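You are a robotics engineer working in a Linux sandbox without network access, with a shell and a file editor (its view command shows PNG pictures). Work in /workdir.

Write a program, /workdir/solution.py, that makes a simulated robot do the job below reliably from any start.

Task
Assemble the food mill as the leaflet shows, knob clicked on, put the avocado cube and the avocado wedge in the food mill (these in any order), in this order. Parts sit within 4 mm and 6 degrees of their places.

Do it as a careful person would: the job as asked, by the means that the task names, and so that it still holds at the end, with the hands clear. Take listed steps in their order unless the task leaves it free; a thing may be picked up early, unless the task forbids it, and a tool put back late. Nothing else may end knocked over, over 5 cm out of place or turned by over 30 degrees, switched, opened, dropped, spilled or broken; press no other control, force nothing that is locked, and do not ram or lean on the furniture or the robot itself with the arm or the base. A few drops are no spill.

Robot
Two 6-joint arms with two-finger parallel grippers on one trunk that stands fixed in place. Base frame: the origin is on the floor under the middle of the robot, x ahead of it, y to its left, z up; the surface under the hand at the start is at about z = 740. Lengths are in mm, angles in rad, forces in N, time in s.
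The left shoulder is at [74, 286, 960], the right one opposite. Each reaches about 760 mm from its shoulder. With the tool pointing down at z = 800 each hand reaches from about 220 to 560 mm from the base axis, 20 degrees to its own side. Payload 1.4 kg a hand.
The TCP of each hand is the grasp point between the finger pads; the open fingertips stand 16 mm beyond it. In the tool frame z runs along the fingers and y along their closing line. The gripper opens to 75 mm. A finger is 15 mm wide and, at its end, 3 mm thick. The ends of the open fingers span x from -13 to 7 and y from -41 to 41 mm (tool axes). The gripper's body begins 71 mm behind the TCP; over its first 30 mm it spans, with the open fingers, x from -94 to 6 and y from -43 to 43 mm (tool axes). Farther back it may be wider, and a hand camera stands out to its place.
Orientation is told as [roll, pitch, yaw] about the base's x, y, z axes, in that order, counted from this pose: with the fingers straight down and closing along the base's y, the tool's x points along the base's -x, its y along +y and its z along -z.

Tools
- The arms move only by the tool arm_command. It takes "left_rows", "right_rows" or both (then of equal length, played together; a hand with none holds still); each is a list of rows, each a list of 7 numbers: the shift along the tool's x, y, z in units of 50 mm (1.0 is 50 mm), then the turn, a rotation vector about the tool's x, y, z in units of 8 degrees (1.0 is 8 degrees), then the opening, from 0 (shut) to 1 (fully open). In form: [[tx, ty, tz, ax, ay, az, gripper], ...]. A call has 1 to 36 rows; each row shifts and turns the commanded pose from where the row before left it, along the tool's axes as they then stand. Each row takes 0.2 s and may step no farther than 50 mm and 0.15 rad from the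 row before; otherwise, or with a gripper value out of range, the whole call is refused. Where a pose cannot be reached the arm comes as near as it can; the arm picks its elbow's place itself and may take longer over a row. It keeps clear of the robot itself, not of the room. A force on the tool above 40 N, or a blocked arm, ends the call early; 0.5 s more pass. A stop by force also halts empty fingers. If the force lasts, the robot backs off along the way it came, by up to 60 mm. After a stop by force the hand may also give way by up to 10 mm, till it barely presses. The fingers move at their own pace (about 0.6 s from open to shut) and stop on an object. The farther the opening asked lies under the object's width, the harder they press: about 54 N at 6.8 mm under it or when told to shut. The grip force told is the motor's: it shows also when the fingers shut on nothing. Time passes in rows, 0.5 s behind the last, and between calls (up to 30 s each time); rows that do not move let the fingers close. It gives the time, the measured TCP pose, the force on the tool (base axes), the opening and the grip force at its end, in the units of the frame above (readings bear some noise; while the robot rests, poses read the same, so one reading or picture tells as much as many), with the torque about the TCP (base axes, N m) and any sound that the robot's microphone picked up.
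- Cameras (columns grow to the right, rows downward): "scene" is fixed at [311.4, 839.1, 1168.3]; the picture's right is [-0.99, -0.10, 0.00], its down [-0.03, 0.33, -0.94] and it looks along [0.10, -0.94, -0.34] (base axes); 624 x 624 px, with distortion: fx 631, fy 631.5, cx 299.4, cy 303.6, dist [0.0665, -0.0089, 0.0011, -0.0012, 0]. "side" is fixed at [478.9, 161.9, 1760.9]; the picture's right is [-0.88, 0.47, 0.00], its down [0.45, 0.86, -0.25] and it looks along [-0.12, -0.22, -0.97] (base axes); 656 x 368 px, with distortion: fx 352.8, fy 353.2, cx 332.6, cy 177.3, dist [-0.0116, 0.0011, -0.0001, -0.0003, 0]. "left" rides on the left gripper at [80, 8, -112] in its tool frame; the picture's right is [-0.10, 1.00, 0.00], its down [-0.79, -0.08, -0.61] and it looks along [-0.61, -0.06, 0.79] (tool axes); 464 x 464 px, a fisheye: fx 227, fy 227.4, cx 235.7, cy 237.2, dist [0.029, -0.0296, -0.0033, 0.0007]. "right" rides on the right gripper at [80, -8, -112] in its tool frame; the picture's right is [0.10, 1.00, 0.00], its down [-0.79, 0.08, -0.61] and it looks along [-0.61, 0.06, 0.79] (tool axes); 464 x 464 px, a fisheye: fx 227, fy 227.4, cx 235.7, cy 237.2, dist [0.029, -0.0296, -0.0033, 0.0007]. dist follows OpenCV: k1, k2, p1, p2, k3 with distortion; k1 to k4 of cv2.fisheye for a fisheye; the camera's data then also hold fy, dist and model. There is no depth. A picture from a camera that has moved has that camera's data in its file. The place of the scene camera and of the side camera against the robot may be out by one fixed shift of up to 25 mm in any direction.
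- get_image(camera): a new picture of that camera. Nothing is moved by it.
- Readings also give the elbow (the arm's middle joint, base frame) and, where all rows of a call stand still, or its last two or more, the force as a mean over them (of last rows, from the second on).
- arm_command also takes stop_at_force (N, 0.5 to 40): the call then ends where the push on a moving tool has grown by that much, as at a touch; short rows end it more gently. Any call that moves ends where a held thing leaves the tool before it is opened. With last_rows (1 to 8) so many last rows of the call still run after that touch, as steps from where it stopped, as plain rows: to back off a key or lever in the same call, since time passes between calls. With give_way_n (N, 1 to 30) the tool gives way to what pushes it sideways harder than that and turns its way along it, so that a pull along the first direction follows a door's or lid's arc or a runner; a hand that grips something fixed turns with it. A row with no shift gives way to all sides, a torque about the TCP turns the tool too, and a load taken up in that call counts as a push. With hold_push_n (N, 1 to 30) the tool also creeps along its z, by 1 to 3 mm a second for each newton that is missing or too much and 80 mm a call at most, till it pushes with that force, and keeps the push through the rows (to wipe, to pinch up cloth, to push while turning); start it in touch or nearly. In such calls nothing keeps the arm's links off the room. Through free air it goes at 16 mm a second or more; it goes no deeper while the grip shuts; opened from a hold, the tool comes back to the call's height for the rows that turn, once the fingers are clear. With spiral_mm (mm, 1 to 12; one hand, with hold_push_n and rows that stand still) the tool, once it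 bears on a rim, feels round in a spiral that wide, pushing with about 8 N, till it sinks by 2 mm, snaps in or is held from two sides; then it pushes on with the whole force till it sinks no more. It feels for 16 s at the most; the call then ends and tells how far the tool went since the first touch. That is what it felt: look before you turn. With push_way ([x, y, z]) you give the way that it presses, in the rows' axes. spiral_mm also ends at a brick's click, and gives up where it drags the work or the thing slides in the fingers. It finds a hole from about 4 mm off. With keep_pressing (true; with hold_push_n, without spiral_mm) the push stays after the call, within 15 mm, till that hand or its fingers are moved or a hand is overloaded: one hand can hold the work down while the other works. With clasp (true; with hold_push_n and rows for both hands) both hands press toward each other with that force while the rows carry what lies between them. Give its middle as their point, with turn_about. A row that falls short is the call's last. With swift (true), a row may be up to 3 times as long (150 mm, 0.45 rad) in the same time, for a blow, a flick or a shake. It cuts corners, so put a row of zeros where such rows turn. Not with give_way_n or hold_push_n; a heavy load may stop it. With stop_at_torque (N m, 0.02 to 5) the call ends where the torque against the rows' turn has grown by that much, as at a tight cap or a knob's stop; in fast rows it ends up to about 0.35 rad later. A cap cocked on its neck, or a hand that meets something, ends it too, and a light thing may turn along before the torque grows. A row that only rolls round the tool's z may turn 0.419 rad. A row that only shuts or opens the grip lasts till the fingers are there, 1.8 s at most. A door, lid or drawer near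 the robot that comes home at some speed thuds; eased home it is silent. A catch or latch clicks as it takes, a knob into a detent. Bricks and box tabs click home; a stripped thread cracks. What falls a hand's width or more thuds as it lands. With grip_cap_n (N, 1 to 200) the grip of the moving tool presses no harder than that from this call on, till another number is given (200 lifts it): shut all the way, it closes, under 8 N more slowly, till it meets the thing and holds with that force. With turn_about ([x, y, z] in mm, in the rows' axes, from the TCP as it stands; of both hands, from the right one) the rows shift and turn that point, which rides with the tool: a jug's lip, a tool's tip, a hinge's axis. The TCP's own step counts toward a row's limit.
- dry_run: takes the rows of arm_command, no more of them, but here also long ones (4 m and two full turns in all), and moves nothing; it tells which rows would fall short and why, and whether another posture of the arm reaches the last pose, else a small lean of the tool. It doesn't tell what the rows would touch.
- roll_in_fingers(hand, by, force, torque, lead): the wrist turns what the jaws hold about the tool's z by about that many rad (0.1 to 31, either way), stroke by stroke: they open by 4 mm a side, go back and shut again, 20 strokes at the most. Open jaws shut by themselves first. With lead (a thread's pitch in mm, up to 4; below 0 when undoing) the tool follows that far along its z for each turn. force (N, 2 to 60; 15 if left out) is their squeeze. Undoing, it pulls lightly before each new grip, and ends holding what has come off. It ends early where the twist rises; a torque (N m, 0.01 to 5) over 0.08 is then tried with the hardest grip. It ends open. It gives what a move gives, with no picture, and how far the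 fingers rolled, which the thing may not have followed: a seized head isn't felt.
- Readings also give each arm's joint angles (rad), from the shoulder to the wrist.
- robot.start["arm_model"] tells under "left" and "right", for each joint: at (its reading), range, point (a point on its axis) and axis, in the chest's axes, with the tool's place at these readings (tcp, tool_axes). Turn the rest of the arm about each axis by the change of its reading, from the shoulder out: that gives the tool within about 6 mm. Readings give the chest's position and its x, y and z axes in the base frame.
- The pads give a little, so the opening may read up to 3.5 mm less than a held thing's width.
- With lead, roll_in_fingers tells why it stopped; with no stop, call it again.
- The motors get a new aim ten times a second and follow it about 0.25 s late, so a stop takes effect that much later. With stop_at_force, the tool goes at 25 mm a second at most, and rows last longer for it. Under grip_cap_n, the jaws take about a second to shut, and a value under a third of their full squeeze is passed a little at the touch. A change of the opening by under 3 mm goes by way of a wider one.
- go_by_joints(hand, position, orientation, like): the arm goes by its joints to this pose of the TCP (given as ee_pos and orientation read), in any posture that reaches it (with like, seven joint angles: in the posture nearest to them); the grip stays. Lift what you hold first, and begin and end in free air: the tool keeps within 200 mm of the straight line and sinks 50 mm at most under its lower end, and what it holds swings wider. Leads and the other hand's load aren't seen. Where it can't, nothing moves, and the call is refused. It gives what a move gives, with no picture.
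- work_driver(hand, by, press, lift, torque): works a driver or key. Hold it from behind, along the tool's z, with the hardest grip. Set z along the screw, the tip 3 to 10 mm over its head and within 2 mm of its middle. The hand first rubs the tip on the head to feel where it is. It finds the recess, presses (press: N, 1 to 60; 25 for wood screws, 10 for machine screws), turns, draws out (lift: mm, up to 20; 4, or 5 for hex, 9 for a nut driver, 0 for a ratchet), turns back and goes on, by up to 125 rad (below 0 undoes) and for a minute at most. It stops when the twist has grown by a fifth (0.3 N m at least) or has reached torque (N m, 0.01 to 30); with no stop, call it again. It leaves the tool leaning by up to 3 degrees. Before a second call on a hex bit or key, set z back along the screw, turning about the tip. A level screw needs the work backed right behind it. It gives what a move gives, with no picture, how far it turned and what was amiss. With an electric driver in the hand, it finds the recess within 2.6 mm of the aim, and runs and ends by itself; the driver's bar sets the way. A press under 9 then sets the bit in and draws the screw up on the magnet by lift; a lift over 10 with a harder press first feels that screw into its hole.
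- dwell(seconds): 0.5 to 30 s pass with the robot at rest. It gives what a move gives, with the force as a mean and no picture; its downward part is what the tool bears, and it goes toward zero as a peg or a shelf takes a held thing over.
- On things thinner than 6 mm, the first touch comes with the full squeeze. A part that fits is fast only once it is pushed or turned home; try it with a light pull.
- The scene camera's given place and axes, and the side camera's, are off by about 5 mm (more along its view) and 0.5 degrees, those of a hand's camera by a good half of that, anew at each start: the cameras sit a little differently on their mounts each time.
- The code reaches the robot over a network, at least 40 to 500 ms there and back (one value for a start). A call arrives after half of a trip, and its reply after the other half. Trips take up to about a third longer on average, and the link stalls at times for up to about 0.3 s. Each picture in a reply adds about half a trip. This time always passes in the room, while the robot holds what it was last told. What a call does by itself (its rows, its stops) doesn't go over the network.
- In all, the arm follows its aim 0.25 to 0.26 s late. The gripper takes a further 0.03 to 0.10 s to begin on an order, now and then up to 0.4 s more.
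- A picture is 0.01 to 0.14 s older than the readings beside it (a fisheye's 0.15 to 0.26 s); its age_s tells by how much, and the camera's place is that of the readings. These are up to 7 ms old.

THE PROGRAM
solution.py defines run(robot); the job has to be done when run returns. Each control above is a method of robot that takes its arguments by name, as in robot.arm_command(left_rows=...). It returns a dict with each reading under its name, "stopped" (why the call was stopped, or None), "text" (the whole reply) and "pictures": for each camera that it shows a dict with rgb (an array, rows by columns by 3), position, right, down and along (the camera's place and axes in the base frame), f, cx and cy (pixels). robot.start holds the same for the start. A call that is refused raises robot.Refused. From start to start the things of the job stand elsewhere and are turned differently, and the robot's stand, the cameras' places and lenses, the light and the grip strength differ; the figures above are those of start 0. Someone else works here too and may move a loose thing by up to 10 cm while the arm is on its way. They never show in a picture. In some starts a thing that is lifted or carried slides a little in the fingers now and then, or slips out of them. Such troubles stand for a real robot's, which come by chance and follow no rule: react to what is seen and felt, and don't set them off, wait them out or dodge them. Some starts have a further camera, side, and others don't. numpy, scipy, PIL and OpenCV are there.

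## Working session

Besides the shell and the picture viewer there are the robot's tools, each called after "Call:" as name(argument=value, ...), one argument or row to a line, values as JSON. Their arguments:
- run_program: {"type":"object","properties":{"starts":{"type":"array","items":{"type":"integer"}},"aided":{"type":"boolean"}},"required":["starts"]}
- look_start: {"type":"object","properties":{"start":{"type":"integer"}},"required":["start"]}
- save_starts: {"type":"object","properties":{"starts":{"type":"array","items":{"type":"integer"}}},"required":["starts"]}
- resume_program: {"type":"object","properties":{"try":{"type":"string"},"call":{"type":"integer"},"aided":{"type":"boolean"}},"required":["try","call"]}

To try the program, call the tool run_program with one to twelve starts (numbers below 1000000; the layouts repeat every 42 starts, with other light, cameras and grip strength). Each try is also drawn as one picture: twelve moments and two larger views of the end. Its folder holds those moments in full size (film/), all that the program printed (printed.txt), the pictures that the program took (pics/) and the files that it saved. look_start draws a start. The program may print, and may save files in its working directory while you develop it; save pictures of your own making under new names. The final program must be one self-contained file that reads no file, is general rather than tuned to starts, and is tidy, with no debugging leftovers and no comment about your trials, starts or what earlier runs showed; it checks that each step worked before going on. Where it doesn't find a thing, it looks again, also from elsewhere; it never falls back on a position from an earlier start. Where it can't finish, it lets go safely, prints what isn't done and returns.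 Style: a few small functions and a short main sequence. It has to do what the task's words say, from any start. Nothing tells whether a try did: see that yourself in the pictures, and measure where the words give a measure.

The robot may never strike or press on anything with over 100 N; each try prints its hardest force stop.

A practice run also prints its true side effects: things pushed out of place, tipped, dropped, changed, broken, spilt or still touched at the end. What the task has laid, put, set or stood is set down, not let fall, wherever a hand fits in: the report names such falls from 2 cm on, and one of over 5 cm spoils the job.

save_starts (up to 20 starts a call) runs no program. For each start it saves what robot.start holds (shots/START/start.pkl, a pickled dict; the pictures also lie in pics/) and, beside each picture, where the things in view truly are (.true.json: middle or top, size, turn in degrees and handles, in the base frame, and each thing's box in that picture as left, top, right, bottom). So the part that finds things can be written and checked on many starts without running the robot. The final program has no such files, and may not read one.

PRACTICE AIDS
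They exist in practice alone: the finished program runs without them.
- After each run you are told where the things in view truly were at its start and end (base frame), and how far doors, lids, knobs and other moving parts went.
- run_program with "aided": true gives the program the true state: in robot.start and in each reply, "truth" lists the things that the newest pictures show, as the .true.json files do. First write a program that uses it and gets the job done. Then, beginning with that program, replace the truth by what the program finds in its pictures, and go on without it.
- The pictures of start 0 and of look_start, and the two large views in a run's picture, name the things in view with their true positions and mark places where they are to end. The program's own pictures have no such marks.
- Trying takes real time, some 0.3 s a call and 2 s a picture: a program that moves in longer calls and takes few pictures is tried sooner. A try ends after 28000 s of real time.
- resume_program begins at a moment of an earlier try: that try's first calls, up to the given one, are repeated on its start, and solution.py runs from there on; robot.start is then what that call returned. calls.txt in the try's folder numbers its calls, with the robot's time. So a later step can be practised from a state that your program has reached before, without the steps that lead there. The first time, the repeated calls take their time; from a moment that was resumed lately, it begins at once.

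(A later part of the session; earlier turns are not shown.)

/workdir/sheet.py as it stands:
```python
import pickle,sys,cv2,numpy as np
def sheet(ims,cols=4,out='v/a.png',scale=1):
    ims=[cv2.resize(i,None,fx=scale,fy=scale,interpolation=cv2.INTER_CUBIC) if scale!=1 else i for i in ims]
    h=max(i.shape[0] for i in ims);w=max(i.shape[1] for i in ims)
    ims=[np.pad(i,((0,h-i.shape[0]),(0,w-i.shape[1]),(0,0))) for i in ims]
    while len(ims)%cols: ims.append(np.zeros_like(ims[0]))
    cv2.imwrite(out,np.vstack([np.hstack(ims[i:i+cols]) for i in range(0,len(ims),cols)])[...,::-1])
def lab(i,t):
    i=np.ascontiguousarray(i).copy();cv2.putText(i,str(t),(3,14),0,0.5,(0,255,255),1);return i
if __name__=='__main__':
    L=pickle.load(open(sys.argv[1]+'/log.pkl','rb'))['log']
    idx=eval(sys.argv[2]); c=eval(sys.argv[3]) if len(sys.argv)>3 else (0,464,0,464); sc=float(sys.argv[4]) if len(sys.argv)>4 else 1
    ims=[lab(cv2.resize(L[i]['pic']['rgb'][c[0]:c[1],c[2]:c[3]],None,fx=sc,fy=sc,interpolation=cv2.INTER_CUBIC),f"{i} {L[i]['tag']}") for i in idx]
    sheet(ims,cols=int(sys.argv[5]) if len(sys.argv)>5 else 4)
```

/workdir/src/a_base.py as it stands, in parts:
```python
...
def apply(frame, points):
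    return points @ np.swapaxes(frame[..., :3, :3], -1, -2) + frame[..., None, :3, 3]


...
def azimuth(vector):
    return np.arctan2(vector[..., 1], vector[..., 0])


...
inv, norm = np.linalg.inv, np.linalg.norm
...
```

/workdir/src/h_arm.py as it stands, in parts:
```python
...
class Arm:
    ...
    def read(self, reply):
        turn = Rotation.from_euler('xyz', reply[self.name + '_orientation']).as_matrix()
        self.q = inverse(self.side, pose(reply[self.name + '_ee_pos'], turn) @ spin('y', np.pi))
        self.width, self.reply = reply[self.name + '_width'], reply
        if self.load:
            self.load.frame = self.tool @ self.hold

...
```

```bash
cd /workdir; cat > p4.py <<'EOF'
from dev import *
import re
R=pickle.load(open('runs/013_start0/probe.pk','rb'));B=[]
for side,op,path,txt in R:
    m=re.search(r"row (\d+): the arm would meet the robot's body; short by ([\d.]+) mm and ([\d.]+)",txt)
    if m and int(m[1])>8:
        t=path[int(m[1])].copy();t[0,3]+=float(m[2]);B.append((side,op,t,float(m[3])))
print(len(B),np.percentile([b[3] for b in B],[50,90,99]))
T=np.array([b[2] for b in B]);op=np.array([b[1] for b in B])
def box(p,x0,z0):
    d=np.stack([p[...,0]-x0,p[...,2]-z0],-1);return norm(np.maximum(d,0),axis=-1)+np.minimum(d.max(-1),0)
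def model(x,parts=False):
    s=x[2:].reshape(-1,4);c=np.vstack([s[:,:3],s[:,:3]*[1,-1,1]]);p=apply(T,c)
    d=box(p,x[0],x[1])-np.tile(s[:,3],2)
    return d if parts else d.min(1)
x0=np.r_[146,845,-5,45,-3,30,83,0,-122,29,-86,29,-80,43,-43,0,-166,56,-40,45,-40,30.]
r=least_squares(lambda x:np.r_[model(x),(x-x0)/20],x0,loss='soft_l1',f_scale=2);x=r.x
print(x[:2],x[2:].reshape(-1,4).round());d=model(x);w=model(x,True).argmin(1)%5
for k in range(5):
    for o in (.1,.47,1): 
        m=(w==k)&(op==o)
        if m.any(): print(k,o,m.sum(),np.percentile(d[m],[5,25,50,75,95]))
h=np.degrees(azimuth(-T[:,:3,0]));p=np.degrees(np.arctan2(-T[:,2,0],-T[:,2,2]))
for i in np.argsort(h):
    if abs(p[i])<15 and T[i,2,3]<785: print(f'h{h[i]:.0f} p{p[i]:.0f} z{T[i,2,3]:.0f} x{T[i,0,3]:.0f} o{op[i]} d{d[i]:.0f} w{w[i]}',end=' | ')
EOF
python3 p4.py
```

```text
588 [0. 0. 0.]
[150.01 845.7 ] [[ -10.   10.  -24.   44.]
 [  96.   -0. -116.   23.]
 [ -84.   26.  -60.   34.]
 [ -42.   -0. -164.   54.]
 [ -38.   19.  -48.   42.]]
0 0.1 96 [-7.87 -3.36 -0.47  3.15 12.17]
0 0.47 87 [-5.89 -2.49  0.09  2.4   9.61]
0 1 102 [-6.62 -3.02  0.27  3.94  9.5 ]
1 0.1 37 [-4.53 -2.27  0.36  5.86 10.14]
1 0.47 38 [-13.81  -3.64  -1.55   0.55   8.61]
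1 1 33 [-5.11 -1.33  1.1   7.7  27.82]
2 0.1 46 [-6.17 -2.96 -0.93  0.47  2.58]
2 0.47 38 [-2.98 -1.35  0.83  1.95  4.14]
2 1 39 [-2.32 -0.46  0.74  1.86  3.97]
3 0.1 3 [-1.87 -1.68 -1.44 -0.43  0.38]
3 0.47 1 [3.96 3.96 3.96 3.96 3.96]
4 0.1 17 [-4.75 -2.51 -1.46  0.31  3.91]
4 0.47 29 [-3.69 -1.45  0.87  2.33  3.74]
4 1 22 [-3.15 -1.27  0.17  3.08  4.61]
h-148 p-7 z751 x272 o0.1 d-1 w2 | h-129 p5 z752 x252 o0.1 d-1 w2 | h-114 p-4 z759 x244 o0.1 d1 w2 | h-111 p-4 z753 x238 o1.0 d-0 w2 | h-110 p7 z773 x232 o0.47 d-1 w2 | h-103 p-7 z750 x227 o1.0 d-0 w2 | h-100 p-5 z785 x229 o1.0 d1 w2 | h-98 p15 z764 x220 o0.1 d-0 w2 | h-94 p5 z758 x218 o1.0 d0 w2 | h-94 p-2 z775 x211 o0.47 d-2 w2 | h-89 p6 z762 x206 o0.1 d-4 w4 | h-82 p-6 z778 x205 o0.47 d1 w4 | h-81 p-10 z757 x206 o1.0 d3 w4 | h-71 p6 z754 x211 o1.0 d11 w1 | h-68 p4 z754 x223 o1.0 d11 w1 | h-60 p-9 z765 x202 o1.0 d6 w0 | h-58 p5 z760 x218 o0.1 d-0 w1 | h-58 p5 z780 x206 o0.47 d8 w0 | h-57 p3 z772 x205 o0.1 d7 w0 | h-53 p13 z767 x247 o0.1 d7 w1 | h-47 p11 z752 x261 o0.47 d8 w1 | h-44 p13 z760 x267 o0.1 d8 w1 | h-41 p7 z751 x261 o0.1 d6 w1 | h-40 p-0 z766 x196 o0.47 d4 w0 | h-32 p12 z781 x210 o1.0 d6 w1 | h-26 p13 z771 x268 o1.0 d-4 w1 | h-23 p-10 z774 x181 o1.0 d-4 w0 | h-20 p13 z754 x285 o1.0 d-1 w1 | h-8 p13 z762 x287 o0.47 d-3 w1 | h-6 p8 z767 x224 o1.0 d-1 w1 | h4 p-15 z773 x167 o0.1 d-12 w0 | h11 p-11 z783 x175 o1.0 d-7 w0 | h12 p4 z784 x182 o0.1 d-6 w0 | h14 p10 z767 x267 o0.47 d-3 w1 | h19 p-10 z771 x178 o1.0 d-6 w0 | h19 p13 z769 x274 o0.47 d-6 w1 | h22 p-6 z765 x184 o1.0 d-2 w0 | h26 p8 z767 x198 o0.47 d-1 w1 | h29 p6 z757 x259 o0.47 d-2 w1 | h31 p11 z774 x201 o1.0 d1 w1 | h36 p4 z780 x200 o0.1 d7 w0 | h45 p3 z753 x229 o0.1 d-2 w1 | h45 p-4 z752 x194 o0.1 d2 w0 | h45 p-2 z752 x200 o0.1 d2 w1 | h49 p-1 z784 x204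 o0.1 d9 w0 | h51 p-14 z767 x195 o0.47 d2 w0 | h61 p2 z752 x206 o0.1 d-2 w1 | h66 p4 z757 x207 o0.1 d1 w1 | h79 p6 z768 x206 o0.47 d2 w4 | h81 p-9 z780 x206 o0.47 d2 w4 | h82 p-4 z775 x204 o0.47 d1 w4 | h84 p-10 z762 x209 o0.47 d1 w4 | h103 p15 z770 x227 o0.47 d2 w2 | h107 p2 z750 x235 o0.1 d0 w2 | h107 p-1 z781 x232 o0.1 d-1 w2 | h108 p-9 z758 x241 o0.47 d1 w2 | h123 p4 z784 x247 o0.1 d-1 w2 | h124 p-0 z779 x255 o0.1 d1 w2 | h126 p-3 z773 x253 o0.1 d-2 w2 | h129 p-14 z784 x262 o1.0 d-1 w2 | h131 p6 z766 x251 o0.47 d-2 w2 | h132 p9 z783 x251 o1.0 d-0 w2 | h138 p15 z757 x251 o0.47 d1 w2 | h143 p-12 z783 x277 o0.47 d1 w2 | h143 p4 z769 x260 o0.1 d-3 w2 | h156 p3 z756 x265 o0.1 d-2 w2 | h159 p-8 z768 x277 o0.1 d-2 w2 | h164 p-3 z768 x271 o0.1 d-3 w2 | 
```

```bash
cd /workdir; cat > p5.py <<'EOF'
exec(open('p4.py').read().split('x0=np')[0])
x0=np.r_[150,846,7,41,10,15, 7,43,-70,15, 90,10,-116,25, -94,43,-60,15, -42,0,-164,54, -40,43,-30,15.]
r=least_squares(lambda x:np.r_[model(x),(x-x0)/10],x0,loss='soft_l1',f_scale=1);x=r.x
print(x[:2],x[2:].reshape(-1,4).round());d=model(x);w=model(x,True).argmin(1)%6
for k in range(6):
    m=w==k
    if m.any(): print(k,m.sum(),np.percentile(d[m],[0,5,25,50,75,95,100]))
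EOF
python3 p5.py
```

```text
588 [0. 0. 0.]
[152.37 849.33] [[  -7.    8.  -12.   36.]
 [   1.   33.  -49.   23.]
 [  98.    0. -118.   19.]
 [ -84.   27.  -61.   31.]
 [ -40.   -0. -163.   50.]
 [ -44.   28.  -39.   25.]]
0 202 [-18.34  -6.49  -2.6    0.09   2.05  10.93  62.29]
1 124 [-3.89 -2.24 -0.93 -0.06  1.2   3.42 55.14]
2 98 [-28.89  -6.67  -2.04  -0.03   3.7   13.47  51.67]
3 133 [-14.61  -4.06  -1.6    0.06   1.45   4.09  13.86]
4 4 [-1.47 -1.46 -1.41 -0.35  1.53  3.52  4.02]
5 27 [-3.38 -2.88 -0.84 -0.33  1.62  4.95  5.35]
```

```bash
cd /workdir; cat > p6.py <<'EOF'
exec(open('p4.py').read().split('x0=np')[0])
h=np.degrees(azimuth(-T[:,:3,0]));p=np.degrees(np.arctan2(-T[:,2,0],-T[:,2,2]))
rng=np.random.default_rng(0);best=None
for it in range(40):
    x0=np.r_[150,846,0,0,0,25,-5,20,-30,25, 0,35,-60,20, 95,0,-116,22,50,0,-112,15, -84,27,-60,31, -42,0,-164,50, -40,28,-40,25.]
    x0[2:]+=rng.normal(0,8,len(x0)-2)
    r=least_squares(lambda x:np.r_[model(x),(x-x0)/30],x0,loss='cauchy',f_scale=1)
    if best is None or r.cost<best.cost: best=r
x=best.x;print(x[:2],x[2:].reshape(-1,4).round());d=model(x);w=model(x,True).argmin(1)%8
for k in range(8):
    m=w==k
    if m.any(): print(k,m.sum(),np.percentile(d[m],[0,5,25,50,75,95,100]))
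for i in np.nonzero(abs(d)>6)[0]: print(f'h{h[i]:.0f} p{p[i]:.0f} {T[i,:3,3].round()} d{d[i]:.0f} w{w[i]}',end=' | ')
EOF
python3 p6.py
```

```text
588 [0. 0. 0.]
[153.6  849.92] [[  -6.    6.   -1.   32.]
 [  -2.   18.  -28.   27.]
 [   1.   33.  -50.   21.]
 [  98.    0. -120.   16.]
 [  53.   -5. -106.   14.]
 [ -83.   25.  -62.   31.]
 [ -43.   -4. -166.   46.]
 [ -44.   22.  -48.   33.]]
0 146 [-21.17 -11.22  -2.42  -0.08   1.77   8.16  29.33]
1 66 [-3.56 -2.03 -0.92  0.4   2.21 36.29 61.95]
2 115 [-3.65 -2.16 -0.86  0.12  1.08  3.54 14.76]
3 88 [-27.15  -8.23  -1.02   0.29   4.6   13.68  56.5 ]
4 5 [-3.86 -3.23 -0.73  0.46  4.3  13.18 15.4 ]
5 126 [-14.73  -4.    -1.85  -0.09   1.31   3.45  12.36]
6 4 [-2.82 -2.7  -2.24 -0.7   1.61  3.96  4.54]
7 38 [-4.66 -2.89 -0.87  0.17  0.96  5.04  6.06]
h14 p-18 [191. 287. 810.] d10 w0 | h-139 p-3 [204. 120. 847.] d10 w0 | h-64 p25 [220. 322. 775.] d-10 w3 | h-11 p-34 [172. 308. 783.] d-9 w0 | h116 p-21 [237. 378. 779.] d-15 w5 | h-4 p19 [254. 290. 840.] d56 w3 | h27 p22 [217. 280. 825.] d15 w2 | h-19 p-31 [161. 357. 751.] d-21 w0 | h-25 p18 [201. 178. 832.] d8 w1 | h4 p-15 [167. 185. 773.] d-13 w0 | h-120 p-34 [249.  -6. 753.] d-7 w5 | h-132 p3 [202. 144. 845.] d8 w0 | h-32 p12 [210. 239. 781.] d8 w2 | h43 p22 [279.  70. 755.] d11 w3 | h36 p46 [302. 236. 841.] d10 w3 | h21 p54 [293.  85. 763.] d-20 w3 | h44 p25 [243. 374. 856.] d50 w1 | h129 p-18 [258. 341. 754.] d-6 w5 | h25 p44 [320.  86. 833.] d9 w3 | h16 p-10 [202. 280. 802.] d21 w0 | h22 p-7 [209. 308. 832.] d27 w0 | h27 p37 [313. 153. 795.] d9 w3 | h18 p-26 [170. -57. 770.] d-12 w0 | h17 p-33 [167. 201. 770.] d-15 w0 | h-175 p-37 [303. -66. 827.] d12 w5 | h19 p45 [320. -28. 802.] d6 w3 | h-11 p-23 [167. 354. 762.] d-14 w0 | h-31 p-16 [ 190. -331.  817.] d7 w0 | h53 p29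 [ 227. -340.  779.] d-27 w3 | h-64 p31 [ 254. -266.  770.] d18 w3 | h-2 p28 [ 206. -226.  845.] d19 w1 | h-47 p11 [261.   2. 752.] d11 w3 | h11 p28 [ 253. -230.  854.] d48 w3 | h-48 p24 [ 276. -108.  773.] d13 w3 | h109 p16 [202. -19. 825.] d6 w7 | h2 p-8 [ 200. -246.  806.] d21 w0 | h-53 p13 [ 247. -184.  767.] d9 w3 | h-32 p-2 [ 213. -325.  843.] d29 w0 | h-22 p22 [ 230. -279.  855.] d42 w1 | h43 p26 [ 201. -156.  847.] d10 w1 | h-44 p13 [ 267. -156.  760.] d10 w3 | h-45 p49 [ 292. -279.  843.] d13 w3 | h-17 p13 [ 248. -359.  849.] d62 w1 | h-111 p-20 [ 230. -378.  761.] d-14 w5 | h-44 p30 [ 286. -197.  794.] d14 w3 | h-33 p17 [ 245. -357.  849.] d54 w1 | h138 p16 [202. 109. 831.] d8 w0 | h-4 p-19 [ 190. -297.  818.] d10 w0 | h-58 p12 [ 204. -380.  848.] d16 w1 | h-8 p36 [237. 181. 835.] d10 w3 | h-6 p-30 [ 160. -327.  760.] d-20 w0 | h1 p-16 [ 164. -219.  757.] d-15 w0 | h-25 p33 [309.  53. 789.] d7 w3 | h-41 p7 [ 261. -258.  751.] d8 w3 | h-5 p-17 [ 165. -377.  754.] d-15 w0 | h3 p-38 [ 171. -288.  784.] d-9 w0 | h4 p22 [ 256. -261.  842.] d52 w3 | h-14 p11 [ 230. -311.  785.] d15 w4 | h-68 p4 [ 223. -330.  754.] d14 w2 | h45 p55 [256.  41. 762.] d-21 w3 | h12 p55 [297. 170. 764.] d-22 w3 | h-27 p39 [312.  -4. 761.] d7 w3 | 
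```

```bash
cd /workdir; cat > p7.py <<'EOF'
exec(open('p4.py').read().split('def box')[0])
h=np.degrees(azimuth(-T[:,:3,0]));p=np.degrees(np.arctan2(-T[:,2,0],-T[:,2,2]))
def model(x,parts=False,T=T):
    s=x[5:].reshape(-1,4);c=np.vstack([s[:,:3],s[:,:3]*[1,-1,1]]);q=apply(T,c)
    d=np.stack([q[...,0]-x[0],np.maximum(q[...,2]-x[1],x[2]-q[...,2])],-1);d=norm(np.maximum(d,0),axis=-1)+np.minimum(d.max(-1),0)
    col=np.hypot(q[...,0]-x[4],np.abs(q[...,1])-300)-x[3]
    d=np.minimum(d,col)-np.tile(s[:,3],2)
    return d if parts else d.min(1)
rng=np.random.default_rng(0);best=None
for it in range(40):
    x0=np.r_[150,846,780,60,60,0,10,0,30, 0,33,-50,22, 95,0,-116,22, -84,27,-60,31, -42,0,-164,50, -40,28,-40,25.]
    x0[2:]+=rng.normal(0,8,len(x0)-2)
    r=least_squares(lambda x:np.r_[model(x),(x-x0)/30],x0,loss='soft_l1',f_scale=1)
    if best is None or r.cost<best.cost: best=r
x=best.x;print(x[:5],x[5:].reshape(-1,4).round());d=model(x);w=model(x,True).argmin(1)%6
for k in range(6):
    m=w==k
    if m.any(): print(k,m.sum(),np.percentile(d[m],[0,5,25,50,75,95,100]))
for i in np.nonzero(abs(d)>7)[0]: print(f'h{h[i]:.0f} p{p[i]:.0f} {T[i,:3,3].round()} d{d[i]:.0f} w{w[i]}',end=' | ')
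P=sum([pickle.load(open(f'runs/012_start{s}/probe.pk','rb')) for s in (3,6)],[])
P=[p for p in P if 'other arm' not in p[3]['text']]
bad=np.array(['short: row 8 ' in p[3]['text'] for p in P]);ok=np.array(['short' not in p[3]['text'] for p in P]);T2=np.array([p[2][-1] for p in P]);d=model(x,T=T2)
print();print(np.sort(d[bad])[-14:],np.sort(d[ok])[:10])
for i in np.nonzero(bad&(d>8))[0]: print(P[i][1],round(d[i]))
EOF
python3 p7.py
```

```text
588 [0. 0. 0.]
[155.87 850.44 796.45  68.98  40.71] [[  -4.   11.   -4.   28.]
 [  -0.   31.  -50.   21.]
 [  95.   -0. -119.   16.]
 [ -80.   22.  -63.   33.]
 [ -30.    0. -138.   53.]
 [ -34.   17.  -34.   29.]]
0 160 [-5.51 -4.12 -2.3   0.18  1.39  5.7  13.36]
1 133 [-4.37 -2.27 -1.13 -0.01  1.15  3.04  6.02]
2 114 [-28.01  -9.12  -2.27  -0.07   4.01  12.96  18.2 ]
3 138 [-14.74  -4.34  -2.03   0.01   1.47   3.5   10.96]
4 12 [-15.13 -11.31  -3.13   0.11   1.18   2.29   2.76]
5 31 [-3.71 -3.52 -0.9   0.22  0.89  3.35  4.4 ]
h14 p-18 [191. 287. 810.] d10 w0 | h-64 p25 [220. 322. 775.] d-12 w2 | h116 p-21 [237. 378. 779.] d-15 w3 | h19 p-10 [178. 321. 771.] d-19 w2 | h41 p26 [197. 212. 839.] d8 w0 | h27 p22 [217. 280. 825.] d11 w2 | h-32 p12 [210. 239. 781.] d-15 w2 | h-50 p25 [198. 235. 836.] d-7 w2 | h43 p22 [279.  70. 755.] d10 w2 | h36 p46 [302. 236. 841.] d9 w2 | h-23 p-10 [181. 255. 774.] d-10 w2 | h44 p25 [243. 374. 856.] d18 w2 | h25 p44 [320.  86. 833.] d8 w2 | h-58 p42 [195. 264. 850.] d-8 w4 | h16 p-10 [202. 280. 802.] d15 w2 | h22 p-7 [209. 308. 832.] d13 w2 | h27 p37 [313. 153. 795.] d9 w2 | h42 p8 [195. 298. 828.] d7 w0 | h-175 p-37 [303. -66. 827.] d11 w3 | h53 p29 [ 227. -340.  779.] d-28 w2 | h-64 p31 [ 254. -266.  770.] d17 w2 | h42 p32 [198.  49. 839.] d9 w0 | h-47 p11 [261.   2. 752.] d9 w2 | h-48 p24 [ 276. -108.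  773.] d12 w2 | h2 p-8 [ 200. -246.  806.] d11 w2 | h-53 p13 [ 247. -184.  767.] d8 w2 | h-32 p-2 [ 213. -325.  843.] d15 w2 | h-44 p13 [ 267. -156.  760.] d9 w2 | h-45 p49 [ 292. -279.  843.] d12 w2 | h-17 p13 [ 248. -359.  849.] d10 w2 | h-111 p-20 [ 230. -378.  761.] d-13 w3 | h-44 p30 [ 286. -197.  794.] d13 w2 | h-33 p17 [ 245. -357.  849.] d17 w2 | h-4 p-19 [ 190. -297.  818.] d11 w0 | h-58 p12 [ 204. -380.  848.] d13 w0 | h-8 p36 [237. 181. 835.] d9 w2 | h-14 p11 [ 230. -311.  785.] d-8 w2 | h-68 p4 [ 223. -330.  754.] d12 w2 | h45 p55 [256.  41. 762.] d-15 w4 | h-6 p8 [ 224. -321.  767.] d-12 w2 | 
[ 5.99  6.08  6.81  7.82  9.27  9.4   9.54 11.3  11.85 12.2  13.7  13.88 15.06 36.63] [-18.8   -9.38  -8.13  -2.38  -2.21  -1.22  -0.63  -0.47  -0.4   -0.13]
[ 1.13  0.57  1.64  1.18  1.55 -0.39] 10
[ 1.17  0.82  1.34  1.12  1.45 -0.46] 9
[ 1.11  0.55  2.09  0.09  1.4  -0.35] 11
[ 1.13  0.52  1.83  0.77  1.65 -0.23] 14
[ 0.06  0.35  2.78  0.11  0.39 -1.73] 12
[ 1.13  0.09  2.31  0.34  1.61 -0.31] 15
[ 0.48 -0.03  2.59  0.62  1.16 -1.61] 9
[ 1.15  0.4   1.86  0.85  1.45 -0.9 ] 12
[ 1.26  0.94  1.16  0.17  1.14 -0.44] 14
[1.7  0.35 1.81 1.23 2.72 1.79] 37
```

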